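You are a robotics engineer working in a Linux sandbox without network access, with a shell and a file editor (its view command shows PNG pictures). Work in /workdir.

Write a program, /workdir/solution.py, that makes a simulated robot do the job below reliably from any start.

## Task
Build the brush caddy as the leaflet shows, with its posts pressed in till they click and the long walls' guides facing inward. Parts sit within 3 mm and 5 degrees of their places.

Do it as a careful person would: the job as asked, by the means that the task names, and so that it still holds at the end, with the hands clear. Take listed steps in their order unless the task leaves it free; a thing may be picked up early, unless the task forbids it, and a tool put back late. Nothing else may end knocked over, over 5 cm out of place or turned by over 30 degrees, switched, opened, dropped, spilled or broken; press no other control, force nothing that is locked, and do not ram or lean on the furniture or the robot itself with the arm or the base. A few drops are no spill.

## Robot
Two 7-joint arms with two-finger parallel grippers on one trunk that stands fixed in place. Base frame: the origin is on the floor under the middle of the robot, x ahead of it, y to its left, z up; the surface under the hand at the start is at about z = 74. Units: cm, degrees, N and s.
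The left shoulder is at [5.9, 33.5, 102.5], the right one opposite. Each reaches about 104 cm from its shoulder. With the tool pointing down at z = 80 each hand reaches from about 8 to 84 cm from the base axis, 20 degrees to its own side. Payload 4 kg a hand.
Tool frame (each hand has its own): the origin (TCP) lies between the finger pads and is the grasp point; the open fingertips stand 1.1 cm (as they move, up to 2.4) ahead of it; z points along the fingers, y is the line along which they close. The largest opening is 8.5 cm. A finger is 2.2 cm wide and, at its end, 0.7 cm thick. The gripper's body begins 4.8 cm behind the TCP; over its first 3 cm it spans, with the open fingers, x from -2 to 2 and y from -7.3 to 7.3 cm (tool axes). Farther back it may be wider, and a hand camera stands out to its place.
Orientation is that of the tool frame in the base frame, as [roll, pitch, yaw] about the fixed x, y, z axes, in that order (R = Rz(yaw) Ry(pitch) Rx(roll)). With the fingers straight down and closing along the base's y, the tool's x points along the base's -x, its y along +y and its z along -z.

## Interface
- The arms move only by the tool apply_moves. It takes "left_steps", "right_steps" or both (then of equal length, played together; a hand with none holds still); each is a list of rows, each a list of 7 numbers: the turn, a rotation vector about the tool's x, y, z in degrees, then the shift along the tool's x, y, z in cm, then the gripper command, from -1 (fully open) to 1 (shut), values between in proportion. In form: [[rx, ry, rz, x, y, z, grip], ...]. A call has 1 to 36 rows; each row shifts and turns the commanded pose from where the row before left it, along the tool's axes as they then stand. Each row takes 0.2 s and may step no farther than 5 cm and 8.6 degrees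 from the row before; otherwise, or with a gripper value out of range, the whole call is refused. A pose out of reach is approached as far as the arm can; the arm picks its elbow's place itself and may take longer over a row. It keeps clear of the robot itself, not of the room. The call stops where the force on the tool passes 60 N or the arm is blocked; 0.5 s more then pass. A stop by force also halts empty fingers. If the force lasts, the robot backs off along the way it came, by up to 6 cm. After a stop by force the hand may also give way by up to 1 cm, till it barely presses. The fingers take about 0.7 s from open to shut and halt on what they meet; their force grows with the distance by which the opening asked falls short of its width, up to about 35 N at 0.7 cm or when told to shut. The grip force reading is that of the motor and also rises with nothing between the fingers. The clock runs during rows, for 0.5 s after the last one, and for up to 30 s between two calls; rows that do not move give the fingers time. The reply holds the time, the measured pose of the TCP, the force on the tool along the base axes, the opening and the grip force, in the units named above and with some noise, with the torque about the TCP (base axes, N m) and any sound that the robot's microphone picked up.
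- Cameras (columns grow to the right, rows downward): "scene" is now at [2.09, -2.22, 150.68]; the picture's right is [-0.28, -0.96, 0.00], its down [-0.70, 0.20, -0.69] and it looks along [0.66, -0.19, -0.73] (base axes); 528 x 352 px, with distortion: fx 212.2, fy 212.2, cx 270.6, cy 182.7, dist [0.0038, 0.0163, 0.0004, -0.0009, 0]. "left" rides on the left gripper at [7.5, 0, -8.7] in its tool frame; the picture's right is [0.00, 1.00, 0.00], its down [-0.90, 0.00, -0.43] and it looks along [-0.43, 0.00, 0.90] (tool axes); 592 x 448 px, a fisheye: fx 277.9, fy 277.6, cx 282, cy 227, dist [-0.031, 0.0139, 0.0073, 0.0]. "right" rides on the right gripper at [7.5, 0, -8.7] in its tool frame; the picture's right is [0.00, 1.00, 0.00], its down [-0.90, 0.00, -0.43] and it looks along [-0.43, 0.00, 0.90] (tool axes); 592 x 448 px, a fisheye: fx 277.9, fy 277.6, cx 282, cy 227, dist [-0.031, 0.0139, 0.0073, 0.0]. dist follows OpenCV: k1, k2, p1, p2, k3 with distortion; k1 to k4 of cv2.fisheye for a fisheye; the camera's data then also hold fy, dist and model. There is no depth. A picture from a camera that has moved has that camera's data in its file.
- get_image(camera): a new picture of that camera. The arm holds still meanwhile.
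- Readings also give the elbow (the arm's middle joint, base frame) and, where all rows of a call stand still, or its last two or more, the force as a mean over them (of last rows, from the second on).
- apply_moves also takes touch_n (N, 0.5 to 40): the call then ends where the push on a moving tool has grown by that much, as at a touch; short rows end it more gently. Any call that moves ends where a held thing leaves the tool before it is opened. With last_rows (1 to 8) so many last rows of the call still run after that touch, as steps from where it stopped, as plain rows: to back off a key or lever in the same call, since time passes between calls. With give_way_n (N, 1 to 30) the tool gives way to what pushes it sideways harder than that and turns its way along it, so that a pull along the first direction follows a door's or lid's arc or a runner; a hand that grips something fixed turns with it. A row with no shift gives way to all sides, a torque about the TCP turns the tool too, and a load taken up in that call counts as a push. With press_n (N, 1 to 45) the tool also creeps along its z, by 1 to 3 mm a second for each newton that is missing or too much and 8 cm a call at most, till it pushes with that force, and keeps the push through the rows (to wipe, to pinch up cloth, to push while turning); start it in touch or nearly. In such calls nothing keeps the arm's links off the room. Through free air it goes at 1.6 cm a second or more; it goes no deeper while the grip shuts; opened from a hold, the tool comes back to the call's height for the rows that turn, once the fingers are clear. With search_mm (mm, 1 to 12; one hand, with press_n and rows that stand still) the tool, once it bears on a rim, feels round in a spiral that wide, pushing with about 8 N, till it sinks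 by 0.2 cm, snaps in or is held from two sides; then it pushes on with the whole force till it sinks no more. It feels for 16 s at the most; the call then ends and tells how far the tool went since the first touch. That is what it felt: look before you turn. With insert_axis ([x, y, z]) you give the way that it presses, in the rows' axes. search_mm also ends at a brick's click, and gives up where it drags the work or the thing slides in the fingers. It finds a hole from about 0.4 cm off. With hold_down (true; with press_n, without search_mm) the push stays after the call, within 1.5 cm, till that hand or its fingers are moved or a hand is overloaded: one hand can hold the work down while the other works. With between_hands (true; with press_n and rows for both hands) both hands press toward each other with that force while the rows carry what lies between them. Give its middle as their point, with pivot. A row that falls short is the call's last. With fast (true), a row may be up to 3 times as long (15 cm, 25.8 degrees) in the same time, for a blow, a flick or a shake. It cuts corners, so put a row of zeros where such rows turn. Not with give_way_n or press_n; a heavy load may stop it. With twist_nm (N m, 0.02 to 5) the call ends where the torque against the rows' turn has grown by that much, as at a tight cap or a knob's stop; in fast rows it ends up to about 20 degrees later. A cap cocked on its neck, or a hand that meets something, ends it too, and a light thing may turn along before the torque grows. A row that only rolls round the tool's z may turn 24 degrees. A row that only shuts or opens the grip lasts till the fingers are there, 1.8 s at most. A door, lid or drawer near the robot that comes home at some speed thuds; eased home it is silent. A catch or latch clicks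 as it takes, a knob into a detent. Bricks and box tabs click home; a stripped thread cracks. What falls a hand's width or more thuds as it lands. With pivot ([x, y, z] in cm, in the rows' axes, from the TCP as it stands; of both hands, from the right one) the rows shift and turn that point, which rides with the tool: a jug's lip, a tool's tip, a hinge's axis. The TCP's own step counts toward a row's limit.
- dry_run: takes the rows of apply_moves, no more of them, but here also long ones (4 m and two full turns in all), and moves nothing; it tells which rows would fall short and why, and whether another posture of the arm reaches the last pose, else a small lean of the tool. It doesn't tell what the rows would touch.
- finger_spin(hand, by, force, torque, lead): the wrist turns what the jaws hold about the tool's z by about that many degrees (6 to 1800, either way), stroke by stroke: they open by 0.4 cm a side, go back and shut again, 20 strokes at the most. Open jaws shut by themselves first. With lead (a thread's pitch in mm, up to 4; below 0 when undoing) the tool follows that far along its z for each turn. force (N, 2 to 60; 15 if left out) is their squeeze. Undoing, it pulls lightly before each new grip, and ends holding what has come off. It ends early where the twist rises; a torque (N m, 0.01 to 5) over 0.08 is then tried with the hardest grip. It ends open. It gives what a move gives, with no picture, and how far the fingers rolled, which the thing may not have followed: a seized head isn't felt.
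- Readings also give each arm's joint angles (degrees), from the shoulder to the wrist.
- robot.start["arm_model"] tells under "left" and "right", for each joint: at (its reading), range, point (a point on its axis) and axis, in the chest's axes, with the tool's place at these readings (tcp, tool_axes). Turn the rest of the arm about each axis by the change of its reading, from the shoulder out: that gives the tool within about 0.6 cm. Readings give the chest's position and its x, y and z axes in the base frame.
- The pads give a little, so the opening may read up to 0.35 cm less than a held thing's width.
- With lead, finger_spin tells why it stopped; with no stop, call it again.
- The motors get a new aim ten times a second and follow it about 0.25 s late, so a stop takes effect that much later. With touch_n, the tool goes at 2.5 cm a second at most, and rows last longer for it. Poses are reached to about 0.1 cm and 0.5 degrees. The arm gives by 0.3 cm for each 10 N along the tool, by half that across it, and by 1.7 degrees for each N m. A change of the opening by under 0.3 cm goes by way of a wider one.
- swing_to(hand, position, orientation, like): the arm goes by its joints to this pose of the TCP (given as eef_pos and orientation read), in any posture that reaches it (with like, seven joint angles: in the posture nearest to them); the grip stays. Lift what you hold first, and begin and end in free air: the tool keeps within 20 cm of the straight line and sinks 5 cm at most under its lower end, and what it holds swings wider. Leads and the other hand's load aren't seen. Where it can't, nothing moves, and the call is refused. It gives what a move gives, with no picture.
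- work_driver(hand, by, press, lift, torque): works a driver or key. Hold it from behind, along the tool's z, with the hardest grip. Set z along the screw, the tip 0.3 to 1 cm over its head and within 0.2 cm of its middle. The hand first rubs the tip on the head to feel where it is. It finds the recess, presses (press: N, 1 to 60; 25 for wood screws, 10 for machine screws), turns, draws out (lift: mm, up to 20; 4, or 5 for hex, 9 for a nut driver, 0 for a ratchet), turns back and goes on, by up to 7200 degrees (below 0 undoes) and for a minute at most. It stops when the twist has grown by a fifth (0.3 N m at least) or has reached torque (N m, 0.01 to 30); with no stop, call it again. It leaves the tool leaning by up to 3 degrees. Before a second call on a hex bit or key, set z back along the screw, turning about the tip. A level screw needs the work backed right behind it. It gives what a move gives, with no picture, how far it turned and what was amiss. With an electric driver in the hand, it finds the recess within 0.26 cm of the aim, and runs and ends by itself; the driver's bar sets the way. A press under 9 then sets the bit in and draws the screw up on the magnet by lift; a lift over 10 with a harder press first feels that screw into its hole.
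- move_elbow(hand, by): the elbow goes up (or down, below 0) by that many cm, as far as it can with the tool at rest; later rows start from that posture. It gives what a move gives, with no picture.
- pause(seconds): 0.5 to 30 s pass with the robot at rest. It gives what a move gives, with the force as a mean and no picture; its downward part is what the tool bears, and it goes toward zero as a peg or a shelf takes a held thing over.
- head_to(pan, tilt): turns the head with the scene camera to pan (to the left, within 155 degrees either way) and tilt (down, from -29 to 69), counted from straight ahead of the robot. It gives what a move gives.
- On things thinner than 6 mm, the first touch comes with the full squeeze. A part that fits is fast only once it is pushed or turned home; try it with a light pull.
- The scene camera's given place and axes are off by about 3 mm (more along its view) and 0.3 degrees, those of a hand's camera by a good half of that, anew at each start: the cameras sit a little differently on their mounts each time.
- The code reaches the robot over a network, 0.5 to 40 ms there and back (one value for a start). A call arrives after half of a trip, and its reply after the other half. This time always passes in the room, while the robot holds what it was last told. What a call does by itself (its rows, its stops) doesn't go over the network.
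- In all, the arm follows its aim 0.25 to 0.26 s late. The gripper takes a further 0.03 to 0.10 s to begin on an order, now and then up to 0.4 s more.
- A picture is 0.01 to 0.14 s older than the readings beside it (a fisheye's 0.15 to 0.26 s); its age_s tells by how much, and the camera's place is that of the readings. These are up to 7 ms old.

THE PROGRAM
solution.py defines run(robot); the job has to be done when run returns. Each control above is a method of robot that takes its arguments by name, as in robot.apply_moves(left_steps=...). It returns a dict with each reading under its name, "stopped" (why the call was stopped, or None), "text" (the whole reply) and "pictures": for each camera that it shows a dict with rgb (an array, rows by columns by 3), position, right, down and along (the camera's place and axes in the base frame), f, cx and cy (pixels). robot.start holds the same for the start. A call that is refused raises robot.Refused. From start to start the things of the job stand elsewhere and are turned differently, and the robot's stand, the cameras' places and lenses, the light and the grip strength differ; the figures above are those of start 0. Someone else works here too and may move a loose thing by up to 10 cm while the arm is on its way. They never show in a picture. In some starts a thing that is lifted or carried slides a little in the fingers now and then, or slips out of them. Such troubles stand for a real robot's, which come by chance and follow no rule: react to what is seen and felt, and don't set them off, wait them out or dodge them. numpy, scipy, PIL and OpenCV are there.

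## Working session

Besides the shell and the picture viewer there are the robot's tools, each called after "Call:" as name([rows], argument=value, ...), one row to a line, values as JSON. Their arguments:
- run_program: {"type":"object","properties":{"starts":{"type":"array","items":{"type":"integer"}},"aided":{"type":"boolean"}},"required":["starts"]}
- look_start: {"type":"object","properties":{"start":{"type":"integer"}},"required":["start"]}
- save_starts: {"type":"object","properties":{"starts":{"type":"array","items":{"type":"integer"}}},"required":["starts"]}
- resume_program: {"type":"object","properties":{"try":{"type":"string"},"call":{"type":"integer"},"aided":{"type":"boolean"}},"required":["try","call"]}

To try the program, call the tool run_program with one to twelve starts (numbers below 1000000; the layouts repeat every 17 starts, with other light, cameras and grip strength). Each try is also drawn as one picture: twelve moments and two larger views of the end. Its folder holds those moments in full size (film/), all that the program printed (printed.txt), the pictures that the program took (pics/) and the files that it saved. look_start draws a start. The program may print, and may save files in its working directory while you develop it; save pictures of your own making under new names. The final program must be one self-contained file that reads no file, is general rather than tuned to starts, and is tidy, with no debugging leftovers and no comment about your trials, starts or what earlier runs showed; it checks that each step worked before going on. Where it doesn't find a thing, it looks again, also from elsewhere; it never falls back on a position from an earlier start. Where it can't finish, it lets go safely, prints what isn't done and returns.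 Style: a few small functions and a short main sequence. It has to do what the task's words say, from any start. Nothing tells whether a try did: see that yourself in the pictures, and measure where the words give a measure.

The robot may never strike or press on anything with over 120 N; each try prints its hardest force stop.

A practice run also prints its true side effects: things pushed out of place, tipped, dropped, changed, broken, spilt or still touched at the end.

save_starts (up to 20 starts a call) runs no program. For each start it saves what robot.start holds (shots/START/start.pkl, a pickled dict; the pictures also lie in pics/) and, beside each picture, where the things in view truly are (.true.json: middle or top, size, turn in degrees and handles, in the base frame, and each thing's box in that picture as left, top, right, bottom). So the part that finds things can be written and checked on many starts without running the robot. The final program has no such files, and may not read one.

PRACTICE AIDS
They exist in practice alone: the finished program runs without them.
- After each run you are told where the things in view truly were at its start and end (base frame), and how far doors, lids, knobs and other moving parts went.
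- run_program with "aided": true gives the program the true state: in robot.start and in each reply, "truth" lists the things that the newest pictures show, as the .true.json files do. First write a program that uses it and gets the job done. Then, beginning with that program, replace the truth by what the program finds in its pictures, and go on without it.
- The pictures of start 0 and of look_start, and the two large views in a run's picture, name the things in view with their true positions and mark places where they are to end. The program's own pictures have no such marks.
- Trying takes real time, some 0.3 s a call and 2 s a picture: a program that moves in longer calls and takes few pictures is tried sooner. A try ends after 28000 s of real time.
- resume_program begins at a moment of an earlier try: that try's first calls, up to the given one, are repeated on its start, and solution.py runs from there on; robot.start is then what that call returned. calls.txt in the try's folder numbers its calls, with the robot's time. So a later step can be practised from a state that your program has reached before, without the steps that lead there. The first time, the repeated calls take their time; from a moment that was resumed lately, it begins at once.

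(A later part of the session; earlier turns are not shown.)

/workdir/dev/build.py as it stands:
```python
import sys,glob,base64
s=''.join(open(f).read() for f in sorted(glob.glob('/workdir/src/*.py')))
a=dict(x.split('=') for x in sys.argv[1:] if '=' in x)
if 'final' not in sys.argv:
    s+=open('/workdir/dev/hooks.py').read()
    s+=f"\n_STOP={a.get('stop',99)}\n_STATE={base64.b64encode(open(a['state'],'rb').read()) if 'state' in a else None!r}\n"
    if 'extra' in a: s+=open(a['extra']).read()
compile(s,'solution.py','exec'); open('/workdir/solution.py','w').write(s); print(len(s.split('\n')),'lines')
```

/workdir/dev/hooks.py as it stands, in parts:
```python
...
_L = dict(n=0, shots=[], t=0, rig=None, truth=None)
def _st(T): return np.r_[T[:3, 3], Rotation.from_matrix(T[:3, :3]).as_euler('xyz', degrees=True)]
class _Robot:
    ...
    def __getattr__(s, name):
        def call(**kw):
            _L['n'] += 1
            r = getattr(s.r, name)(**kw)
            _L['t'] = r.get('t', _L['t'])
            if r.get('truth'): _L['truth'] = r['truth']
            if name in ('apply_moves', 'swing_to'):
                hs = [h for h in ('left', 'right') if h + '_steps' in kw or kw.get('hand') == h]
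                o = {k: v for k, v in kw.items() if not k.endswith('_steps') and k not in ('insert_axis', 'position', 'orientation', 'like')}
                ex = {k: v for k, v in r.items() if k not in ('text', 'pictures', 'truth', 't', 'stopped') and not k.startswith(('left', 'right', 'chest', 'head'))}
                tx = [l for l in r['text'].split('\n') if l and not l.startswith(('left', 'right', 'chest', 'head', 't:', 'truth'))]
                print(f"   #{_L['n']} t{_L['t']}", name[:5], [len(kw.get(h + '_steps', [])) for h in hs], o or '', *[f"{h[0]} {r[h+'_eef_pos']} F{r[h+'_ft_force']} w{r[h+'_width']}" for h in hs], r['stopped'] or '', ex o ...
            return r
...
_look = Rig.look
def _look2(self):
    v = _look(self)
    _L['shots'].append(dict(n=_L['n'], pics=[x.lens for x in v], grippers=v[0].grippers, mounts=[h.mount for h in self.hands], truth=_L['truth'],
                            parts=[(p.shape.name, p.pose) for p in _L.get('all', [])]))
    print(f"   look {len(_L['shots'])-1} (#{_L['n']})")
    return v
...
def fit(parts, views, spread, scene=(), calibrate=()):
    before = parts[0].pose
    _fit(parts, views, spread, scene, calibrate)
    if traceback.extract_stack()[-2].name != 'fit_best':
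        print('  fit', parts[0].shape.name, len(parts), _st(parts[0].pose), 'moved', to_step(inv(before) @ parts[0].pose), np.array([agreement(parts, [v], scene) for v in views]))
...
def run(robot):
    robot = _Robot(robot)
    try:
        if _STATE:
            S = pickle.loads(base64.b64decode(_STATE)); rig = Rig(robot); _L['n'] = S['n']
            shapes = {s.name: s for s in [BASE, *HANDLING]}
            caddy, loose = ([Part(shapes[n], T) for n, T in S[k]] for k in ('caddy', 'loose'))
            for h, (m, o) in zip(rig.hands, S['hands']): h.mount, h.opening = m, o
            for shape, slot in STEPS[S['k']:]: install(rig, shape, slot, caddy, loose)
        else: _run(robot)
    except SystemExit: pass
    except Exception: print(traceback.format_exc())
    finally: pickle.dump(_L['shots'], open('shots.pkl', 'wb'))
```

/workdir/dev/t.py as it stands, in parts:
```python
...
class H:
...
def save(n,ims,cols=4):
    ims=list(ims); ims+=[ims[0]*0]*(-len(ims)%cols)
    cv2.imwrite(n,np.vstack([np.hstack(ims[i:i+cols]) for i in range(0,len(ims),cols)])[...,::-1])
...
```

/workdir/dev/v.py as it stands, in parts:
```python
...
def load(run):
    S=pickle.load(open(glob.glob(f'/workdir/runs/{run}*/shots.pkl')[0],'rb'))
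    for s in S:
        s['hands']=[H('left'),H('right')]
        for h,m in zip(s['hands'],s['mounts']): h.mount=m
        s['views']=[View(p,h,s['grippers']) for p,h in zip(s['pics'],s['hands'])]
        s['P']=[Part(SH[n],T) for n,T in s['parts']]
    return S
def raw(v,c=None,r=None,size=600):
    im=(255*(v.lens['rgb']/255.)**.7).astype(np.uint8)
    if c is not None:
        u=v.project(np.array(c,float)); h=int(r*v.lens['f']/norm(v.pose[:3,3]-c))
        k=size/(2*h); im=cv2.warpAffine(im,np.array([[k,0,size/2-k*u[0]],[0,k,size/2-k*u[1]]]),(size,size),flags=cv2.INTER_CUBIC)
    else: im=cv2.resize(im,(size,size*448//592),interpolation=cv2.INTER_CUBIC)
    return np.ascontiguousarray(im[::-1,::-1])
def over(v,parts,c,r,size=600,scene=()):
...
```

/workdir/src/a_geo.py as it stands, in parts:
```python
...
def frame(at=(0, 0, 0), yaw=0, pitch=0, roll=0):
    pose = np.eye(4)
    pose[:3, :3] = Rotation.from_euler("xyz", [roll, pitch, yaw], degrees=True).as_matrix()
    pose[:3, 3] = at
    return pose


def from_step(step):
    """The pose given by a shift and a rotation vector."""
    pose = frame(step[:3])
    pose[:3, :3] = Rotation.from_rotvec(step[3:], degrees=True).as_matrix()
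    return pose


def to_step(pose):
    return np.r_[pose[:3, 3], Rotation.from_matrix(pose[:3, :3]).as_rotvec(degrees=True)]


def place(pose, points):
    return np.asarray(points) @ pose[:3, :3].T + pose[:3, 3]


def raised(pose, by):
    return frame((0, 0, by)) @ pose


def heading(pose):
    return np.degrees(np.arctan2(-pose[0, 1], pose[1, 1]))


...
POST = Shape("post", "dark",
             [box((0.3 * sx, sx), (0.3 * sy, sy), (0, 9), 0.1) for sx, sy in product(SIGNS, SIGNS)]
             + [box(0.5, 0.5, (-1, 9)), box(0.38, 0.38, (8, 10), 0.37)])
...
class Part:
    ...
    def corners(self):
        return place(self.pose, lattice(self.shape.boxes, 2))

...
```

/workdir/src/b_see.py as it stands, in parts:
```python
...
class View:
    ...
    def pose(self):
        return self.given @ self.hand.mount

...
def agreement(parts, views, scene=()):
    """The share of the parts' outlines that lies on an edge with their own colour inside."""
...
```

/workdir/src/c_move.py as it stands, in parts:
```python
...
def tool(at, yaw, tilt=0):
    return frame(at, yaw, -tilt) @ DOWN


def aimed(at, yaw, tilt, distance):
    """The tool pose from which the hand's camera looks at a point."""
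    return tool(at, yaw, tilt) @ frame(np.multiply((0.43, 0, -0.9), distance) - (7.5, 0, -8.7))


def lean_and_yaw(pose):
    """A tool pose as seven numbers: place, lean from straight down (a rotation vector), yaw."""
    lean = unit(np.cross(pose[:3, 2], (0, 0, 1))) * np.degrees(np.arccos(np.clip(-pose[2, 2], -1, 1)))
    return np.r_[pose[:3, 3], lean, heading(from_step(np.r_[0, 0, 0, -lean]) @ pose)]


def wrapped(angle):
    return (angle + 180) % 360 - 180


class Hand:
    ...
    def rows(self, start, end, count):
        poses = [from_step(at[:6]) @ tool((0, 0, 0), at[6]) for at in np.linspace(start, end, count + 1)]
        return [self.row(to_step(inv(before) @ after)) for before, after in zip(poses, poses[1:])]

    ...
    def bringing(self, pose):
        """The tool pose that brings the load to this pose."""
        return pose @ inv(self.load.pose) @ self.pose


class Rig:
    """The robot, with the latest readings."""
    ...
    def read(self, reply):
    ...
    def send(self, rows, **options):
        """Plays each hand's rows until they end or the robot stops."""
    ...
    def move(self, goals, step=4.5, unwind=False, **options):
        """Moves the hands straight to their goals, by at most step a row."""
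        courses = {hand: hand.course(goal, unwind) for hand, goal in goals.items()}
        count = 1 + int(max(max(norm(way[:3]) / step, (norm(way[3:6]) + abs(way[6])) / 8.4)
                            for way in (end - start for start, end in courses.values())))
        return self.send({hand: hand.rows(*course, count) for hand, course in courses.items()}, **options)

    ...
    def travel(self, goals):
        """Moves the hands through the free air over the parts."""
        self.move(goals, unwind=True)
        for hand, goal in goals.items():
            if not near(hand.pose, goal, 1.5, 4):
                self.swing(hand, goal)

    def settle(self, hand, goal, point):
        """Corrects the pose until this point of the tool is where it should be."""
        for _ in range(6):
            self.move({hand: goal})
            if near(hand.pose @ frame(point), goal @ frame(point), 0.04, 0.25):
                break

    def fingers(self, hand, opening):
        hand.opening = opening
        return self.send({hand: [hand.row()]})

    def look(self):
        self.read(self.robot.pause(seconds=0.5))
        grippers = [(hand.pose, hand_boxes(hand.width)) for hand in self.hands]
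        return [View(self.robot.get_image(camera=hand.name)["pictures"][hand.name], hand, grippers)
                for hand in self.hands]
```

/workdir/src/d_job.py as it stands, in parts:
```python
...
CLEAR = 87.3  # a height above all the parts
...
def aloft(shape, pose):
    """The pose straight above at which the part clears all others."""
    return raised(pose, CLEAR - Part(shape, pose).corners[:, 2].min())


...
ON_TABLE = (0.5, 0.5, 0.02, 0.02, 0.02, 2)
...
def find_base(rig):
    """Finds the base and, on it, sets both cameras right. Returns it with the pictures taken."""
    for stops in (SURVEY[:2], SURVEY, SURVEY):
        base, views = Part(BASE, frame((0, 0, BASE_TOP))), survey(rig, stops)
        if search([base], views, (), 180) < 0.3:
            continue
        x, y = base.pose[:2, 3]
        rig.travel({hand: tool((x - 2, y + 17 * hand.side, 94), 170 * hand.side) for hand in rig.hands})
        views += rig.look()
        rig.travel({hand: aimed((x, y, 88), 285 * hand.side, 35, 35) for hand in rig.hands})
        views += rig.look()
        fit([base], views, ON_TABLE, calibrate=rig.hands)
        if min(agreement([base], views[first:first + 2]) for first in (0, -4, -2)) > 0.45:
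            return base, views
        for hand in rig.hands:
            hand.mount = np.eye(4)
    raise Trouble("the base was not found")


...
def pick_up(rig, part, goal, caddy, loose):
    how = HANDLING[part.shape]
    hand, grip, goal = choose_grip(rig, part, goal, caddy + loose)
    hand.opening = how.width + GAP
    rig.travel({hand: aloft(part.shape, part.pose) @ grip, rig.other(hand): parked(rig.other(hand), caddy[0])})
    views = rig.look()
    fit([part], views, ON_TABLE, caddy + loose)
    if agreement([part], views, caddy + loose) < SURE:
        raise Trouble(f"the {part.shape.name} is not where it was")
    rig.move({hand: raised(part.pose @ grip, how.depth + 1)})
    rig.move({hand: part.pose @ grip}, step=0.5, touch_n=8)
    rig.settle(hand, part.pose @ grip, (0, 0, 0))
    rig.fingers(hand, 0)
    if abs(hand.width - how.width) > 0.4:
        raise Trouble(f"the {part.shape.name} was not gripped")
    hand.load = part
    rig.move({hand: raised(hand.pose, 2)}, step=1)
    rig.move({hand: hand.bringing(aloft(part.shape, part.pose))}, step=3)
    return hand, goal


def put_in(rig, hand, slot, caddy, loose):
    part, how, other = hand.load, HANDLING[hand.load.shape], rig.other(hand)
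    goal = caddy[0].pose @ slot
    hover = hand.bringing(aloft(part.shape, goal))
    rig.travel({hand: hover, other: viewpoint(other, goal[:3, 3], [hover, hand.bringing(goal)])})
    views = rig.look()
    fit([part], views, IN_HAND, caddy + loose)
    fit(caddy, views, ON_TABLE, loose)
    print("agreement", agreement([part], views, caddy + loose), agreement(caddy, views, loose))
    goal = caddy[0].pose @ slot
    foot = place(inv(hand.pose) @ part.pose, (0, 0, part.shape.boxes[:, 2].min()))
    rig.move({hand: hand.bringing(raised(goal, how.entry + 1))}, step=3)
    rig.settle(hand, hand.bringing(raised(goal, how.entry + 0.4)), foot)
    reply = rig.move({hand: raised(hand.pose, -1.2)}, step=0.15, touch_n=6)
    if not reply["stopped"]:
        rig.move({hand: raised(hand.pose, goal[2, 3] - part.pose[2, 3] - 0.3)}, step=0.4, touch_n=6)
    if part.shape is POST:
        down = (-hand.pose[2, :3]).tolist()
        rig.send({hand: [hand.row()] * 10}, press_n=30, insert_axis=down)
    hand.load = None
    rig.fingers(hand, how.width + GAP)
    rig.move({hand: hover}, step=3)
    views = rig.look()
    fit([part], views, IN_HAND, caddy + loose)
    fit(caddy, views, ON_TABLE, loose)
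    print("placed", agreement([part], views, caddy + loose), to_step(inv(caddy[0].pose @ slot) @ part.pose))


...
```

Call:
run_program(starts=[0])

```text
start 0: the program ran to its end; ended at 85 s after 60 calls; force stops 0; side effects: none; picture: runs/008_start0/film.png
truly, at the start (base frame, cm): caddy base middle [55.4, -9.7, 74.8], turned -94.0 degrees; drain grate middle [66.9, -18.2, 75.7], turned -80.0 degrees; long wall panel middle [64.2, 17.0, 78.9], turned -90.0 degrees; end wall panel middle [53.0, 22.8, 78.9], turned -90.0 degrees; long wall panel middle [58.7, 17.0, 78.9], turned -90.0 degrees; end wall panel middle [53.0, 11.2, 78.9], turned -90.0 degrees; dividing panel middle [46.5, 17.0, 78.4], turned -90.0 degrees; top rim middle [58.1, -36.3, 77.0], turned -88.0 degrees; corner post middle [65.9, -27.0, 80.2], turned -88.0 degrees; corner post middle [66.1, -33.0, 80.2], turned -88.0 degrees; corner post middle [66.3, -39.0, 80.2], turned -88.0 degrees; corner post middle [66.5, -45.0, 80.2], turned -88.0 degrees; post block middle [56.3, -36.4, 75.3], turned -88.0 degrees; panel rack middle [54.0, 17.0, 74.9], turned -90.0 degrees; caddy leaflet middle [84.3, -33.9, 87.3], turned -95.0 degrees
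truly, at the end (base frame, cm): caddy base middle [55.4, -9.7, 74.8], turned -94.0 degrees; drain grate middle [66.9, -18.2, 75.7], turned -80.0 degrees; long wall panel middle [64.2, 17.0, 78.9], turned -90.0 degrees; end wall panel middle [53.0, 22.8, 78.9], turned -90.0 degrees; long wall panel middle [58.7, 17.0, 78.9], turned -90.0 degrees; end wall panel middle [53.0, 11.2, 78.9], turned -90.0 degrees; dividing panel middle [46.5, 17.0, 78.4], turned -90.0 degrees; top rim middle [58.1, -36.3, 77.0], turned -88.0 degrees; corner post middle [65.9, -27.0, 80.2], turned -88.0 degrees; corner post middle [66.1, -33.0, 80.2], turned -88.0 degrees; corner post middle [66.3, -39.0, 80.2], turned -88.0 degrees; corner post middle [66.5, -45.0, 80.2], turned -88.0 degrees; post block middle [56.3, -36.4, 75.3], turned -88.0 degrees; panel rack middle [54.0, 17.0, 74.9], turned -90.0 degrees; caddy leaflet middle [84.3, -33.9, 87.3], turned -95.0 degrees; yellow dishcloth middle [81.1, 1.5, 76.5]
#19 t29.8 apply [36, 36]  l [45.02, 21.65, 105.02] F[-1.2, 0.2, 0.5] w8.51 r [45.28, -22.07, 105.05] F[-0.3, 0.0, 0.3] w8.51   
   #20 t30.5 apply [1, 1]  l [44.98, 22.06, 105.09] F[0.3, 0.6, -0.4] w8.51 r [45.14, -21.86, 105.07] F[1.0, 0.0, -0.4] w8.51   
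   look 4 (#23)
   #24 t33.9 apply [5, 5]  l [61.78, 27.84, 102.92] F[-0.2, 0.4, -0.6] w8.51 r [61.94, -28.09, 102.74] F[-0.1, 0.5, -0.2] w8.51   
   look 5 (#27)
   #28 t37.0 apply [4, 4]  l [56.06, 42.2, 103.13] F[0.2, -0.2, -0.4] w8.51 r [55.98, -41.88, 103.02] F[0.5, 0.7, -0.1] w8.51   
   look 6 (#31)
  search base 0.53 [ 55.33 -10.14  75.52   0.     0.    85.84] 3.3
   #32 t46.5 apply [18, 18]  l [53.64, 6.95, 93.97] F[-0.2, 0.0, -0.1] w8.51 r [53.46, -27.12, 94.08] F[0.7, -0.6, 0.4] w8.51   
   look 7 (#35)
   #36 t51.7 apply [18, 18]  l [50.15, 8.38, 102.32] F[-0.6, 0.1, -0.5] w8.51 r [50.29, -28.77, 102.39] F[0.6, 0.2, -0.1] w8.51   
   look 8 (#39)
  fit base 1 [55.38 -9.69 75.52  0.   -0.   85.81] moved [ 0.45 -0.02  0.01  0.   -0.   -0.03] [0.94 0.94 0.48 0.94 0.   0.91 0.69 0.66 0.82 0.78]
   #40 t61.2 apply [36, 36]  l [45.16, 21.58, 104.96] F[0.5, 1.2, -0.4] w8.51 r [45.1, -22.15, 104.9] F[0.5, 0.6, -0.9] w8.51   
   #41 t62.7 apply [1, 1]  l [45.02, 21.92, 104.96] F[-0.4, -0.3, 0.1] w8.51 r [44.96, -22.0, 104.98] F[0.1, 0.4, 0.1] w8.51   
   look 9 (#44)
   #45 t66.1 apply [5, 5]  l [61.94, 28.02, 103.05] F[0.6, -0.1, 1.2] w8.51 r [61.93, -27.93, 103.09] F[-0.8, 0.5, -0.1] w8.51   
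   look 10 (#48)
   #49 t69.2 apply [4, 4]  l [56.08, 41.91, 102.89] F[0.3, -0.5, 0.6] w8.51 r [56.12, -42.03, 103.04] F[0.7, 0.4, 0.1] w8.51   
   look 11 (#52)
  search base 0.49 [ 55.3  -10.13  75.52   0.     0.    85.98] 3.2
   #53 t78.5 apply [18, 18]  l [53.33, 7.14, 94.01] F[-0.2, -0.9, -0.3] w8.51 r [53.18, -27.19, 93.93] F[-0.2, -0.1, -0.2] w8.51   
   look 12 (#56)
   #57 t83.8 apply [18, 18]  l [50.31, 8.46, 102.45] F[0.2, 0.2, -0.6] w8.51 r [50.28, -28.7, 102.26] F[0.1, 1.0, 0.0] w8.51   
   look 13 (#60)
  fit base 1 [55.38 -9.69 75.53  0.   -0.   85.81] moved [ 0.45 -0.04  0.01  0.   -0.   -0.18] [0.93 0.94 0.51 0.93 0.   0.9  0.69 0.67 0.9  0.77]
Traceback (most recent call last):
  File "solution.py", line 818, in run
    else: _run(robot)
          ~~~~^^^^^^^
  File "solution.py", line 751, in run
    base, views = find_base(rig)
                  ~~~~~~~~~^^^^^
  File "solution.py", line 666, in find_base
    raise Trouble("the base was not found")
<run_path>.Trouble: the base was not found
```

```bash
cd /workdir; python3 - <<'E'
s=open('src/d_job.py').read()
s=s.replace("min(agreement([base], views[first:first + 2]) for first in (0, -4, -2)) > 0.45","min(agreement([base], pair) for pair in (views[:2], views[-4:-2], views[-2:])) > 0.45")
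open('src/d_job.py','w').write(s)
s=open('dev/hooks.py').read()
s=s.replace("def _st(T)","_print = print\ndef print(*a):\n    with open('log.txt', 'a') as f: _print(*a, file=f)\ndef _st(T)",1)
s=s.replace("    except Exception: print(traceback.format_exc())","    except Exception: print(traceback.format_exc()); _print(traceback.format_exc()[-300:])")
open('dev/hooks.py','w').write(s)
E
python3 dev/build.py stop=3
```

```text
828 lines
```

Call:
run_program(starts=[0])

```text
start 0: the program ran to its end; ended at 93 s after 54 calls; force stops 0; side effects: none; picture: runs/009_start0/film.png
truly, at the start (base frame, cm): caddy base middle [55.4, -9.7, 74.8], turned -94.0 degrees; drain grate middle [66.9, -18.2, 75.7], turned -80.0 degrees; long wall panel middle [64.2, 17.0, 78.9], turned -90.0 degrees; end wall panel middle [53.0, 22.8, 78.9], turned -90.0 degrees; long wall panel middle [58.7, 17.0, 78.9], turned -90.0 degrees; end wall panel middle [53.0, 11.2, 78.9], turned -90.0 degrees; dividing panel middle [46.5, 17.0, 78.4], turned -90.0 degrees; top rim middle [58.1, -36.3, 77.0], turned -88.0 degrees; corner post middle [65.9, -27.0, 80.2], turned -88.0 degrees; corner post middle [66.1, -33.0, 80.2], turned -88.0 degrees; corner post middle [66.3, -39.0, 80.2], turned -88.0 degrees; corner post middle [66.5, -45.0, 80.2], turned -88.0 degrees; post block middle [56.3, -36.4, 75.3], turned -88.0 degrees; panel rack middle [54.0, 17.0, 74.9], turned -90.0 degrees; caddy leaflet middle [84.3, -33.9, 87.3], turned -95.0 degrees
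truly, at the end (base frame, cm): caddy base middle [55.4, -9.7, 74.8], turned -94.0 degrees; drain grate middle [55.5, -9.6, 75.5], turned -94.0 degrees; long wall panel middle [64.2, 17.0, 78.9], turned -90.0 degrees; end wall panel middle [53.0, 22.8, 78.9], turned -90.0 degrees; long wall panel middle [58.7, 17.0, 78.9], turned -90.0 degrees; end wall panel middle [53.0, 11.2, 78.9], turned -90.0 degrees; dividing panel middle [46.5, 17.0, 78.4], turned -90.0 degrees; top rim middle [58.1, -36.3, 77.0], turned -88.0 degrees; corner post middle [65.9, -27.0, 80.2], turned -88.0 degrees; corner post middle [66.1, -33.0, 80.2], turned -88.0 degrees; corner post middle [66.3, -39.0, 80.2], turned -88.0 degrees; corner post middle [66.5, -45.0, 80.2], turned -88.0 degrees; caddy leaflet middle [84.3, -33.9, 87.3], turned -95.0 degrees; post block middle [56.3, -36.4, 75.3], turned -88.0 degrees; panel rack middle [54.0, 17.0, 74.9], turned -90.0 degrees; yellow dishcloth middle [81.1, 1.5, 76.5]
    hand, goal = pick_up(rig, part, caddy[0].pose @ slot, caddy, loose)
                 ~~~~~~~^^^^^^^^^^^^^^^^^^^^^^^^^^^^^^^^^^^^^^^^^^^^^^^
  File "solution.py", line 697, in pick_up
    raise Trouble(f"the {part.shape.name} is not where it was")
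<run_path>.Trouble: the post is not where it was
```

```bash
cd /workdir; cut -c1-260 runs/009_start0/log.txt
```

```text
   #1 t1.5 swing [0] {'hand': 'left'} l [44.99, 22.0, 104.98] F[0.0, 0.4, -0.3] w8.51   
   #2 t3.5 swing [0] {'hand': 'right'} r [44.97, -22.03, 105.02] F[0.8, 0.1, 0.4] w8.51   
   #3 t4.2 apply [1, 1]  l [45.05, 21.98, 105.0] F[-0.3, -0.4, -0.2] w8.51 r [45.01, -21.97, 105.0] F[0.3, 0.6, 1.1] w8.51   
   look 0 (#6)
   #7 t7.5 apply [5, 5]  l [62.12, 27.9, 102.99] F[1.1, 0.8, -0.1] w8.51 r [61.65, -27.82, 102.75] F[-0.1, 0.1, -0.4] w8.51   
   look 1 (#10)
  search base 0.46 [ 55.33 -10.14  75.53  -0.     0.    85.54] 2.7
   #11 t15.5 apply [18, 18]  l [53.22, 7.1, 93.97] F[-0.1, 0.0, 0.0] w8.51 r [53.66, -27.32, 94.22] F[-0.8, 0.9, 0.3] w8.51   
   look 2 (#14)
   #15 t21.4 apply [18, 18]  l [50.27, 8.36, 102.18] F[0.4, -0.7, 0.0] w8.51 r [50.3, -28.76, 102.33] F[-0.8, -0.6, -0.2] w8.51   
   look 3 (#18)
  fit base 1 [55.39 -9.7  75.53  0.    0.   85.75] moved [ 0.44 -0.02  0.    0.   -0.    0.21] [0.94 0.94 0.44 0.92 0.71 0.66 0.85 0.8 ]
  search top rim 0.76 [ 58.05 -36.38  77.39  -0.    -0.    91.87] 4.6
  search post 0.78 [ 66.53 -45.07  75.6    0.    -0.     1.97] 6.4
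  search long wall 0.85 [59.   16.99 74.64 -0.   -0.   90.11] 10.9
  search divider 0.78 [46.52 17.02 74.6  -0.   -0.   89.34] 7.3
  search drain grate 0.86 [ 67.22 -18.22  76.52  20.6    0.09  99.96] 18.2
STEP 0 drain grate after call 18
  grip left [ 4.91  0.    0.84  0.   34.    0.  ] post [ 72.39 -22.95  76.17  58.01] [ 56.83 -22.4   48.59  88.5 ] 0.9
   #19 t58.0 apply [24, 24]  l [66.75, -13.42, 90.67] F[0.4, -0.7, 0.0] w6.62 r [46.14, -44.21, 111.18] F[0.5, 0.9, -0.1] w8.51   
   look 4 (#22)
  fit drain grate 1 [ 67.26 -18.14  76.5   20.6    0.13  99.87] moved [ 0.07 -0.06 -0.   -0.   -0.   -0.1 ] [0.93 0.63]
   #23 t60.5 apply [3]  l [66.56, -13.33, 79.47] F[1.0, -0.9, -0.5] w6.62   
   #24 t62.0 apply [5] {'touch_n': 8} l [66.85, -13.23, 77.27] F[-0.1, -0.7, 2.3] w6.62   
   #25 t62.7 apply [1]  l [66.69, -13.29, 77.23] F[0.9, -0.4, 2.3] w6.62   
   #26 t63.4 apply [1]  l [66.72, -13.25, 77.23] F[-0.5, 0.0, 2.9] w6.62   
   #27 t64.1 apply [1]  l [66.69, -13.24, 77.26] F[-0.9, 0.4, 1.7] w6.62   
   #28 t64.9 apply [1]  l [66.68, -13.25, 77.26] F[-0.4, -0.4, 0.8] w6.62   
   #29 t65.6 apply [1]  l [66.76, -13.25, 77.26] F[-0.1, -0.2, 1.5] w6.62   
   #30 t66.3 apply [1]  l [66.68, -13.22, 77.24] F[-0.6, 0.0, 0.9] w6.62   
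   #31 t67.9 apply [1]  l [66.7, -13.26, 77.28] F[0.1, -0.2, 2.2] w4.93   
   #32 t69.0 apply [3]  l [66.8, -13.17, 79.23] F[0.3, 0.8, -0.6] w4.93   
   #33 t70.3 apply [4]  l [66.76, -13.13, 90.74] F[-0.5, 0.8, -1.7] w4.93   
   #34 t72.6 apply [5, 5]  l [55.7, -4.71, 89.86] F[1.2, -0.5, 0.4] w4.86 r [50.78, -27.46, 100.81] F[1.1, 0.0, -0.6] w8.51   
   look 5 (#37)
  fit drain grate 1 [55.29 -9.69 88.88 -0.78 -2.26 85.67] moved [-0.08  0.07 -0.2  -0.91 -2.64 -0.14] [0.92 0.71]
  fit base 1 [55.37 -9.65 75.53  0.    0.   85.74] moved [ 0.06  0.02 -0.   -0.   -0.   -0.01] [0.85 0.77]
agreement 0.8342909570954261 0.8271604938271605
   #38 t75.5 apply [4]  l [55.91, -4.75, 79.1] F[0.6, 0.2, 0.4] w4.86   
   #39 t76.2 apply [1]  l [55.75, -4.67, 78.55] F[0.2, 0.1, 0.4] w4.86   
   #40 t76.9 apply [1]  l [55.83, -4.54, 78.63] F[0.2, -0.2, 0.6] w4.86   
   #41 t77.6 apply [1]  l [55.79, -4.66, 78.45] F[-0.1, -0.1, 0.1] w4.86   
   #42 t78.4 apply [1]  l [55.79, -4.7, 78.58] F[1.2, 0.8, -0.2] w4.86   
   #43 t79.1 apply [1]  l [55.83, -4.57, 78.55] F[-0.5, 0.1, -0.7] w4.86   
   #44 t79.8 apply [1]  l [55.81, -4.65, 78.53] F[0.2, 0.4, -0.6] w4.86   
   #45 t82.1 apply [9] {'touch_n': 6} l [55.83, -4.66, 77.96] F[0.1, 0.2, 0.3] w4.86 stopped in row 9 (left hand): the force on the tool changed by as much as was asked; the commanded pose now lies on the row's line, as far along as the tool got {'stopped in r
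   #46 t83.0 apply [1]  l [55.82, -4.69, 77.96] F[-1.2, -0.3, 0.4] w6.59   
   #47 t84.4 apply [4]  l [55.74, -4.75, 90.04] F[0.1, -0.7, 0.0] w6.59   
   look 6 (#50)
  fit drain grate 1 [55.44 -9.59 76.39 -0.35 -0.17 85.66] moved [ 0.08 -0.02 -0.79  0.03 -0.51 -0.11] [0.96 0.89]
  fit base 1 [55.36 -9.65 75.54  0.   -0.   85.83] moved [-0.    0.01  0.   -0.   -0.    0.09] [0.89 0.8 ]
placed 0.9510022271714922 [ 0.06 -0.07  0.05 -0.35 -0.17 -0.17]
STEP 1 post after call 50
  grip right [-0.   -0.    8.43  0.   -0.   90.  ] post [  61.61    6.1    63.67 -102.08] [ 61.24  34.35  75.34 -44.92] 0.4
   #51 t91.9 apply [26, 26]  l [46.18, 24.87, 110.97] F[0.8, 0.7, -0.1] w6.59 r [65.88, -27.06, 96.62] F[-0.5, 0.4, 0.2] w3.74   
   look 7 (#54)
  fit post 1 [ 65.95 -27.06  75.6    0.    -0.     2.39] moved [ 0.04  0.02  0.   -0.    0.    0.42] [0.2  0.74]
Traceback (most recent call last):
  File "solution.py", line 821, in run
    else: _run(robot)
          ~~~~^^^^^^^
  File "solution.py", line 754, in run
    install(rig, shape, slot, caddy, loose)
    ~~~~~~~^^^^^^^^^^^^^^^^^^^^^^^^^^^^^^^^
  File "solution.py", line 810, in install
    return _install(rig, shape, slot, caddy, loose)
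  File "solution.py", line 740, in install
    hand, goal = pick_up(rig, part, caddy[0].pose @ slot, caddy, loose)
                 ~~~~~~~^^^^^^^^^^^^^^^^^^^^^^^^^^^^^^^^^^^^^^^^^^^^^^^
  File "solution.py", line 697, in pick_up
    raise Trouble(f"the {part.shape.name} is not where it was")
<run_path>.Trouble: the post is not where it was
```

```bash
cd /workdir; python3 - <<'E'
s=open('src/c_move.py').read()
s=s.replace('''    def look(self):''','''    def look(self, *hands):''').replace('''                for hand in self.hands]
''','''                for hand in hands or self.hands]
''')
a=s.index('    def settle'); b=s.index('    def fingers')
s=s[:a]+'''    def settle(self, hand, goal, points):
        """Creeps down to the goal, correcting until these points of the tool are over their places."""
        self.move({hand: raised(goal, 0.7)}, step=2.5)
        for height in (0.45, 0.25, 0.1, 0.05, 0, -0.03, -0.06):
            error = to_step(inv(hand.pose) @ raised(goal, hand.pose[2, 3] - goal[2, 3]))
            self.move({hand: raised(hand.pose @ from_step(0.7 * error), goal[2, 3] + height - hand.pose[2, 3])})
            if height < 0.3 and abs(place(hand.pose, points) - place(goal, points))[:, :2].max() < 0.045:
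                break

'''+s[b:]
open('src/c_move.py','w').write(s)
s=open('src/d_job.py').read()
s=s.replace('''    rig.move({hand: hand.bringing(raised(goal, how.entry + 1))}, step=3)
    rig.settle(hand, hand.bringing(raised(goal, how.entry + 0.4)), foot)
    reply = rig.move({hand: raised(hand.pose, -1.2)}, step=0.15, touch_n=6)
''','''    rig.settle(hand, hand.bringing(raised(goal, how.entry + 0.25)), foot)
    print("at entry", to_step(inv(goal) @ part.pose), (place(hand.pose, foot) - place(hand.bringing(goal), foot))[:, :2].ravel())
    reply = rig.move({hand: raised(hand.pose, -1.1)}, step=0.15, touch_n=6)
    print("entered", to_step(inv(goal) @ part.pose))
''')
s=s.replace('''    foot = place(inv(hand.pose) @ part.pose, (0, 0, part.shape.boxes[:, 2].min()))
''','''    foot = place(inv(hand.pose) @ part.pose, [(x, 0, 0) for x in part.shape.boxes[0, [0, 3]]])
''')
s=s.replace('''    hand.load = None
''','''    print("down", to_step(inv(goal) @ part.pose))
    hand.load = None
''')
s=s.replace('''    views = rig.look()
    fit([part], views, ON_TABLE, caddy + loose)''','''    views = rig.look(hand)
    fit([part], views, ON_TABLE, caddy + loose)''')
s=s.replace('''    rig.move({hand: raised(part.pose @ grip, how.depth + 1)})
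    rig.move({hand: part.pose @ grip}, step=0.5, touch_n=8)
    rig.settle(hand, part.pose @ grip, (0, 0, 0))
''','''    rig.move({hand: raised(part.pose @ grip, how.depth + 1.5)})
    rig.move({hand: raised(part.pose @ grip, 0.5)}, step=0.5, touch_n=8)
    rig.move({hand: part.pose @ grip}, step=0.25, touch_n=8)
''')
s=s.replace('''    """The pose straight above at which the part clears all others."""
    return raised(pose, CLEAR - Part(shape, pose).corners[:, 2].min())
''','''    """The upright pose straight above this one at which the part clears all others."""
    return frame((*pose[:2, 3], CLEAR - shape.boxes[:, 2].min()), heading(pose))
''')
open('src/d_job.py','w').write(s)
s=open('dev/hooks.py').read()
s=s.replace("def _look2(self):\n    v = _look(self)","def _look2(self, *hs):\n    v = _look(self, *hs)").replace("mounts=[h.mount for h in self.hands]","mounts=[x.hand.mount for x in v], names=[x.hand.name for x in v]")
s=s.replace("r['stopped'] or '', ex or '', tx or '')","(r['stopped'] or '')[:70], {k:v for k,v in ex.items() if not k.startswith('stopped')} or '', [l[:160] for l in tx if not l.startswith('stopped')] or '')")
open('dev/hooks.py','w').write(s)
s=open('dev/v.py').read()
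s=s.replace("[H('left'),H('right')]","[H(n) for n in s.get('names',('left','right'))]")
open('dev/v.py','w').write(s)
E
python3 dev/build.py stop=3 state=runs/009_start0/state1.pkl
```

```text
832 lines
```

Call:
resume_program(try="009_start0", call=47)

```text
start 0: the program ran to its end; ended at 156 s after 56 calls; force stops 0; side effects: none; picture: runs/010_start0/film.png
truly, at the start (base frame, cm): caddy base middle [55.4, -9.7, 74.8], turned -94.0 degrees; drain grate middle [66.9, -18.2, 75.7], turned -80.0 degrees; long wall panel middle [64.2, 17.0, 78.9], turned -90.0 degrees; end wall panel middle [53.0, 22.8, 78.9], turned -90.0 degrees; long wall panel middle [58.7, 17.0, 78.9], turned -90.0 degrees; end wall panel middle [53.0, 11.2, 78.9], turned -90.0 degrees; dividing panel middle [46.5, 17.0, 78.4], turned -90.0 degrees; top rim middle [58.1, -36.3, 77.0], turned -88.0 degrees; corner post middle [65.9, -27.0, 80.2], turned -88.0 degrees; corner post middle [66.1, -33.0, 80.2], turned -88.0 degrees; corner post middle [66.3, -39.0, 80.2], turned -88.0 degrees; corner post middle [66.5, -45.0, 80.2], turned -88.0 degrees; post block middle [56.3, -36.4, 75.3], turned -88.0 degrees; panel rack middle [54.0, 17.0, 74.9], turned -90.0 degrees; caddy leaflet middle [84.3, -33.9, 87.3], turned -95.0 degrees
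truly, at the end (base frame, cm): caddy base middle [55.4, -9.5, 74.8], turned -95.0 degrees; drain grate middle [55.5, -9.4, 75.5], turned -95.0 degrees; long wall panel middle [64.2, 17.0, 78.9], turned -90.0 degrees; end wall panel middle [53.0, 22.8, 78.9], turned -90.0 degrees; long wall panel middle [58.7, 17.0, 78.9], turned -90.0 degrees; end wall panel middle [53.0, 11.2, 78.9], turned -90.0 degrees; dividing panel middle [46.5, 17.0, 78.4], turned -90.0 degrees; top rim middle [58.1, -36.3, 77.0], turned -88.0 degrees; corner post middle [52.2, -1.7, 80.2], turned -7.0 degrees; corner post middle [59.9, -2.4, 80.2], turned -5.0 degrees; corner post middle [66.3, -39.0, 80.2], turned -88.0 degrees; corner post middle [66.5, -45.0, 80.2], turned -88.0 degrees; panel rack middle [54.0, 17.0, 74.9], turned -90.0 degrees; yellow dishcloth middle [81.1, 1.5, 76.5]; post block middle [56.3, -36.4, 75.3], turned -88.0 degrees; caddy leaflet middle [84.3, -33.9, 87.3], turned -95.0 degrees
```

```bash
cd /workdir; cut -c1-300 runs/010_start0/log.txt
```

```text
STEP 1 post after call 50
  grip right [-0.   -0.    8.43  0.   -0.   90.  ] post [  61.61    6.1    63.67 -102.08] [ 61.24  34.35  75.34 -44.92] 0.5
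   #51 t92.7 apply [26, 26]  l [46.22, 24.73, 110.84] F[0.8, 0.1, 0.4] w6.59 r [65.89, -27.02, 96.73] F[-0.2, -0.4, -0.2] w3.75   
   look 0 (#53)
  fit post 1 [ 65.95 -27.08  75.6    0.    -0.     1.92] moved [ 0.04  0.01 -0.   -0.    0.   -0.05] [0.73]
   #54 t94.7 apply [2]  r [65.83, -26.76, 88.59] F[-0.3, -0.1, 1.2] w3.75   
   #55 t97.0 apply [9] {'touch_n': 8} r [66.07, -27.35, 84.34] F[-1.0, -1.1, 0.2] w3.75   
   #56 t98.0 apply [2] {'touch_n': 8} r [65.96, -27.09, 84.14] F[-0.4, 1.1, -0.2] w3.75   
   #57 t99.1 apply [1]  r [65.96, -27.09, 84.14] F[0.6, 0.0, -0.3] w1.97   
   #58 t101.0 apply [3]  r [66.05, -27.08, 86.15] F[0.0, -0.3, -0.6] w1.97   
   #59 t102.3 apply [4]  r [66.0, -27.08, 96.89] F[-0.3, 0.2, -0.9] w1.97   
   #60 t105.8 apply [11, 11]  l [47.18, 15.66, 101.23] F[-0.5, -0.2, 0.6] w6.59 r [51.9, -2.08, 96.85] F[0.3, -0.9, 0.4] w1.97   
   look 1 (#63)
  fit post 1 [51.88 -2.11 88.1   1.02 -0.03 87.54] moved [-0.05  0.02 -0.15  1.02  0.29  1.82] [0.55 0.41]
  fit base 2 [55.36 -9.72 75.53  0.   -0.   85.78] moved [-0.07 -0.01 -0.01  0.   -0.   -0.06] [0.84 0.96]
agreement 0.5263991963983786 0.9079600611857055
   #64 t109.0 apply [5]  r [51.9, -1.94, 86.18] F[0.8, -0.2, -2.0] w1.97  {'heard': 'snap'} ['heard: snap']
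   #65 t109.7 apply [1]  r [51.9, -1.95, 86.17] F[-0.8, 1.0, 3.4] w1.97   
   #66 t110.4 apply [1]  r [51.98, -1.99, 86.13] F[-1.3, 0.5, 9.1] w1.97   
   #67 t111.1 apply [1]  r [51.96, -1.97, 86.13] F[-2.1, -1.3, 15.9] w1.97   
   #68 t111.9 apply [1]  r [51.98, -1.97, 86.12] F[-3.9, -1.3, 25.6] w1.97   
   #69 t112.6 apply [1]  r [52.03, -1.92, 86.02] F[-5.6, -2.5, 32.9] w1.97   
   #70 t113.3 apply [1]  r [52.11, -1.99, 85.05] F[-2.6, -1.4, 26.8] w1.97   
   #71 t114.0 apply [1]  r [52.08, -2.0, 85.05] F[0.9, 0.1, 22.0] w1.97   
at entry [ 0.06 -0.24  0.83 -0.39 -0.18 -0.03] [0.24 0.04 0.24 0.04]
   #72 t115.6 apply [8] {'touch_n': 6} r [52.04, -2.04, 85.07] F[-0.8, -0.2, 0.0] w1.97 stopped in row 5 (right hand): the force on the tool changed by as muc  
entered [ 0.02 -0.17  0.85 -0.19 -0.19 -0.03]
   #73 t118.1 apply [10] {'press_n': 30} r [52.06, -1.98, 85.04] F[-9.3, -5.4, 28.7] w1.97   
down [ 0.06 -0.2   0.82 -0.29 -0.09 -0.13]
   #74 t119.8 apply [1]  r [52.14, -1.97, 85.06] F[0.9, -0.6, 0.1] w3.72   
   #75 t121.2 apply [4]  r [52.07, -1.91, 95.16] F[0.7, 0.2, -0.9] w3.72   
   look 2 (#78)
  fit post 1 [52.17 -2.03 75.71 -0.91  0.19 85.75] moved [-0.04  0.05 -0.64 -0.62  0.27  0.11] [0.6  0.63]
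  fit base 2 [55.31 -9.66 75.53  0.   -0.   85.41] moved [ 0.05  0.05  0.    0.    0.   -0.37] [0.83 0.94]
placed 0.6679724223978885 [-0.05 -0.16  0.18 -0.91  0.18  0.34]
STEP 2 post after call 78
  grip right [-0.   -0.    8.43  0.   -0.   90.  ] post [ 61.48   0.4   63.49 -96.51] [ 67.01  29.83  84.33 -39.23] 0.5
   #79 t126.0 apply [11, 11]  l [46.07, 24.91, 111.11] F[0.1, 0.0, 0.1] w6.59 r [66.08, -32.98, 96.49] F[0.0, 1.1, 0.0] w3.72   
   look 3 (#81)
  fit post 1 [ 66.17 -33.04  75.6    0.    -0.     1.69] moved [ 0.06  0.04 -0.   -0.    0.   -0.28] [0.74]
   #82 t128.8 apply [2]  r [66.16, -33.2, 88.7] F[0.0, -0.4, -0.9] w3.72   
   #83 t131.1 apply [9] {'touch_n': 8} r [66.23, -33.05, 84.48] F[-0.4, 0.3, 0.2] w3.72   
   #84 t132.0 apply [2] {'touch_n': 8} r [66.23, -33.06, 83.99] F[0.6, 0.5, -0.3] w3.72   
   #85 t132.9 apply [1]  r [66.23, -33.06, 84.0] F[-0.1, 0.1, 0.4] w1.99   
   #86 t134.0 apply [3]  r [66.2, -33.04, 86.04] F[0.1, 0.4, -0.1] w1.99   
   #87 t135.3 apply [4]  r [66.2, -33.0, 96.62] F[-0.5, 0.7, 0.1] w1.99   
   #88 t138.3 apply [11, 11]  l [55.11, 14.94, 101.05] F[-1.5, 1.0, 0.3] w6.59 r [59.52, -2.4, 96.53] F[-0.2, -0.5, 0.2] w1.99   
   look 4 (#91)
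  fit post 1 [59.51 -2.43 88.21  0.07 -0.75 85.78] moved [-0.02  0.    0.08  0.07 -0.45 -0.  ] [0.39 0.69]
  fit base 3 [55.33 -9.64 75.54  0.    0.   85.34] moved [ 0.02 -0.01  0.01  0.    0.   -0.07] [0.85 0.94]
agreement 0.6138613861386139 0.8990516723783989
   #92 t142.3 apply [5]  r [59.82, -2.84, 86.15] F[-0.4, -0.1, 0.1] w1.99   
   #93 t143.0 apply [1]  r [59.84, -2.55, 85.58] F[-0.8, -0.1, -0.1] w1.99   
   #94 t143.7 apply [1]  r [59.86, -2.47, 85.35] F[-0.3, -0.2, -0.5] w1.99   
   #95 t144.4 apply [1]  r [59.9, -2.43, 85.2] F[-0.2, -0.1, -0.2] w1.99   
   #96 t145.2 apply [1]  r [59.73, -2.33, 85.21] F[0.9, 0.8, -0.4] w1.99   
   #97 t145.9 apply [1]  r [59.94, -2.51, 85.06] F[-0.1, 0.6, 0.0] w1.99   
   #98 t146.6 apply [1]  r [59.87, -2.42, 85.04] F[0.6, -0.4, -0.1] w1.99   
at entry [ 0.04  0.02  1.18  0.27 -0.05  0.04] [-0.01  0.04 -0.01  0.04]
   #99 t148.7 apply [8] {'touch_n': 6} r [59.89, -2.49, 84.1] F[-0.2, -0.5, 2.6] w1.99   
entered [-0.04 -0.01  0.24  0.27  0.05  0.04]
   #100 t149.8 apply [2] {'touch_n': 6} r [59.85, -2.51, 84.0] F[-1.3, -2.1, -0.5] w1.99 stopped in row 2 (right hand): the force on the tool changed by as muc {'heard': 'snap'} ['heard: snap']
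   #101 t152.3 apply [10] {'press_n': 30} r [60.27, -2.45, 83.75] F[-3.9, -5.2, 27.4] w1.99   
down [ 0.03 -0.56 -0.11 -0.93  0.05 -0.16]
   #102 t153.8 apply [1]  r [60.34, -2.48, 83.75] F[-0.1, 0.5, 0.1] w3.74   
   #103 t155.3 apply [5]  r [59.61, -2.51, 94.59] F[-0.3, -0.1, -1.7] w3.74   
   look 5 (#106)
  fit post 1 [60.1  -2.79 75.5  -0.73  1.63 86.9 ] moved [-0.21  0.26  0.07  0.18  1.55  1.74] [0.72 0.58]
  fit base 3 [55.41 -9.48 75.54  0.   -0.   84.87] moved [ 0.17 -0.07 -0.    0.   -0.   -0.47] [0.83 0.95]
placed 0.7019087299098813 [-0.31 -0.17 -0.04 -0.76  1.62  2.04]
```

```bash
cd /workdir; python3 - <<'E'
exec(open('/workdir/dev/v.py').read())
S=load('010'); ims=[]
for i,T in ((1,frame((51.88,-2.11,88.1),87.54,-.03,1.02)),(4,frame((59.51,-2.43,88.21),85.78,-.75,.07)),(5,frame((60.1,-2.79,75.5),86.9,1.63,-.73))):
    p=Part(POST,T)
    for v in S[i]['views']: ims+=[raw(v,place(T,(0,0,3)),8,440),over(v,[p],place(T,(0,0,3)),8,440)]
save('/tmp/a.png',ims,4)
E
```

```text
(no output)
```

View /tmp/a.png

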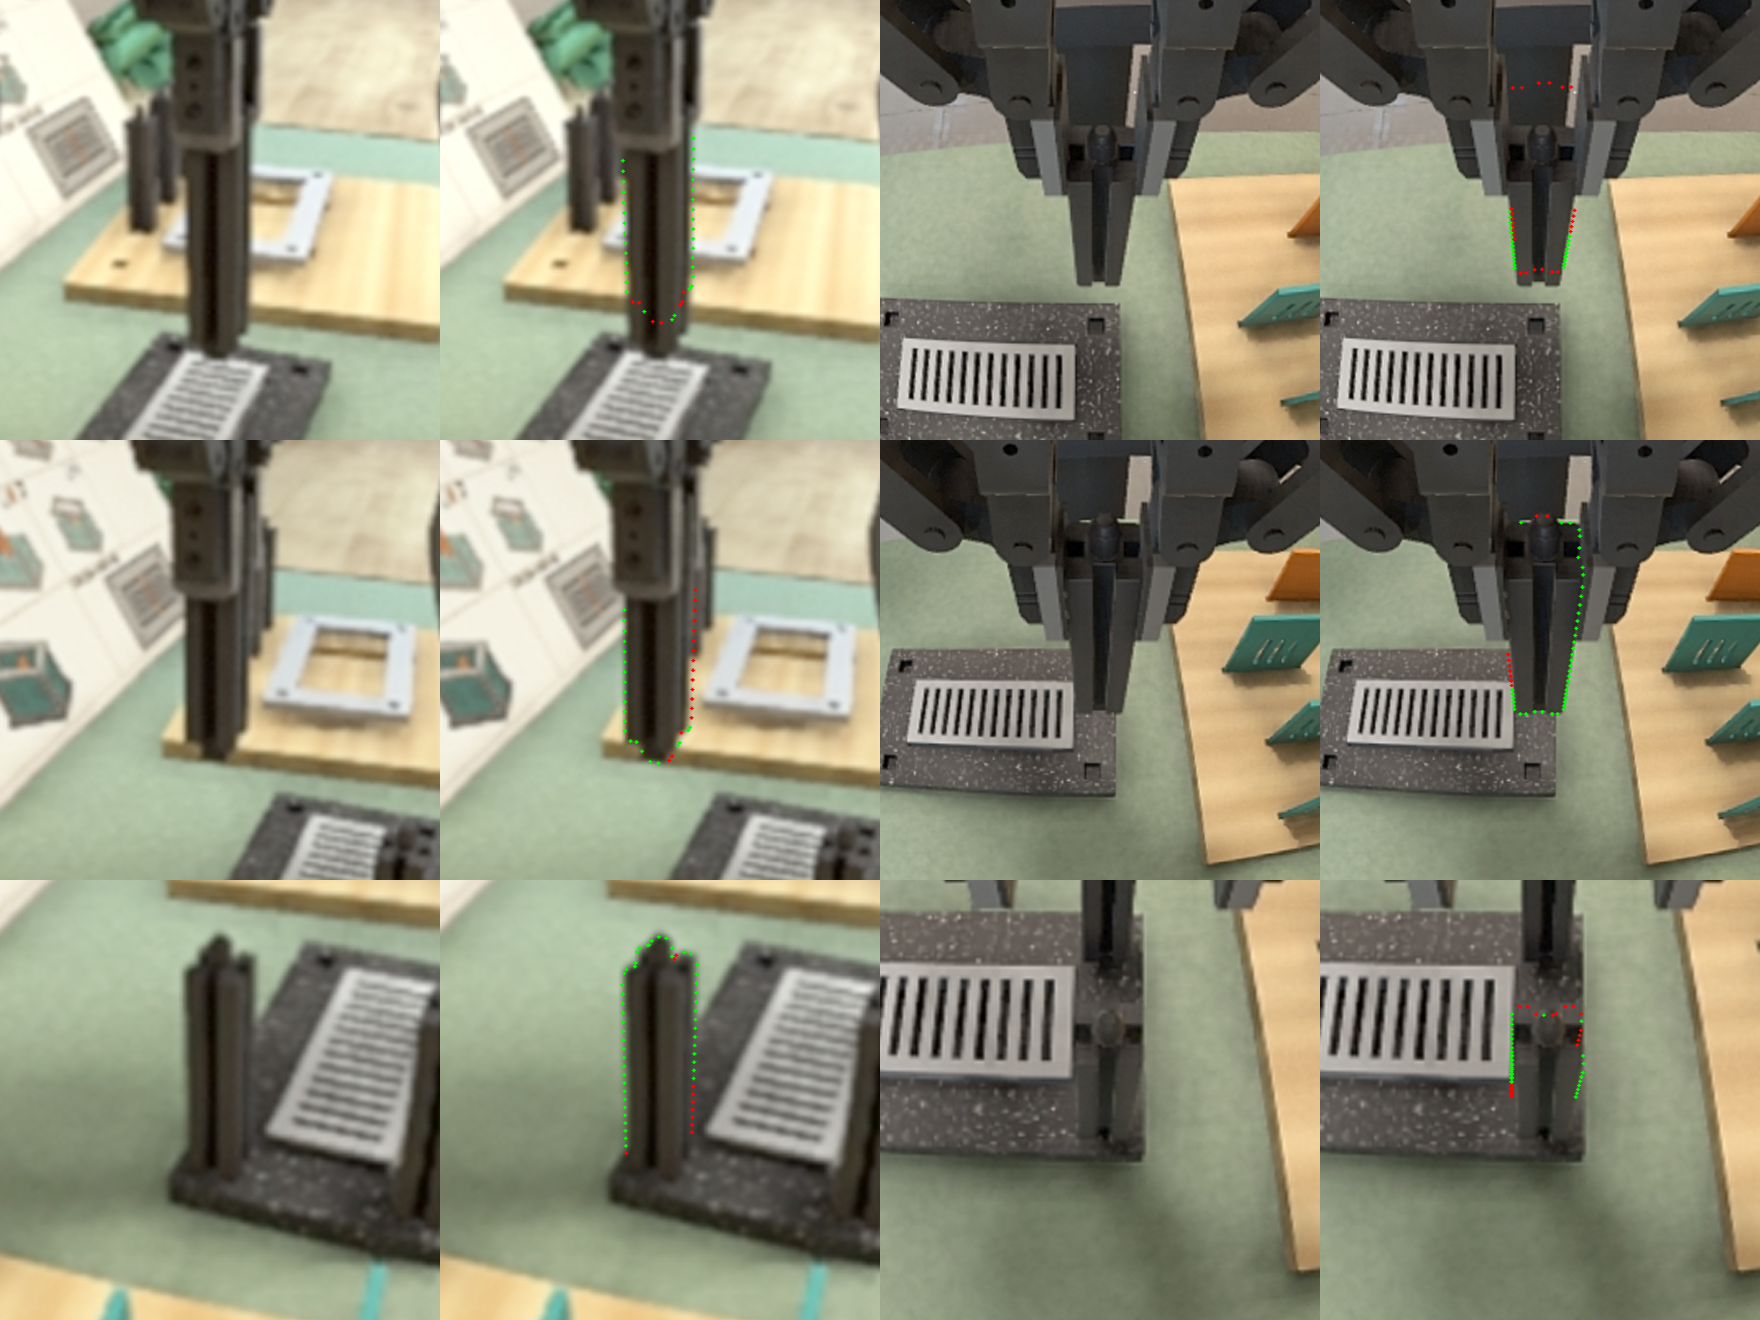

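```bash
cd /workdir; cat > dev/x1.py <<'E'
def run(robot):
    rig = Rig(robot); h = rig.hands[1]; l = rig.hands[0]; h.opening = 3
    rig.travel({l: aimed((55,10,88),285,35,54), h: tool((60,-20,103),-160)})
    for _ in range(3): rig.read(robot.pause(seconds=1))
    cmd = h.pose.copy()
    def go(goal, step, tag, **k):
        nonlocal cmd
        a, b = lean_and_yaw(cmd), lean_and_yaw(goal); b[6] = a[6] + wrapped(b[6]-a[6])
        n = 1 + int(max(norm((b-a)[:3])/step, (norm((b-a)[3:6])+abs(b[6]-a[6]))/8.4))
        rig.send({h: h.rows(a, b, n)}, **k); cmd = goal; show(tag)
    def show(tag): print(tag, (h.pose-cmd)[:3,3], 'tip', place(h.pose,(0,0,9))-place(cmd,(0,0,9)), to_step(inv(cmd)@h.pose)[3:])
    def wait(n):
        for _ in range(n): rig.read(robot.pause(seconds=.5)); show('   wait')
    for at, yaw, t in (((52,-2,103),-95,0),((62,-8,103),-190,-12),((55,-10,103),-30,12)):
        go(tool(at,yaw,t),4.5,'travel'); wait(2)
        go(raised(cmd,-10),2.5,'down10'); wait(4)
        for _ in range(4): go(raised(cmd,-.2),1,'down.2')
        go(raised(cmd,-1),.15,'down1'); wait(2)
        go(raised(cmd,-1),.15,'down1t',touch_n=6); wait(1)
        go(raised(cmd,12.8),4,'up')
E
python3 dev/build.py extra=dev/x1.py
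```

```text
852 lines
```

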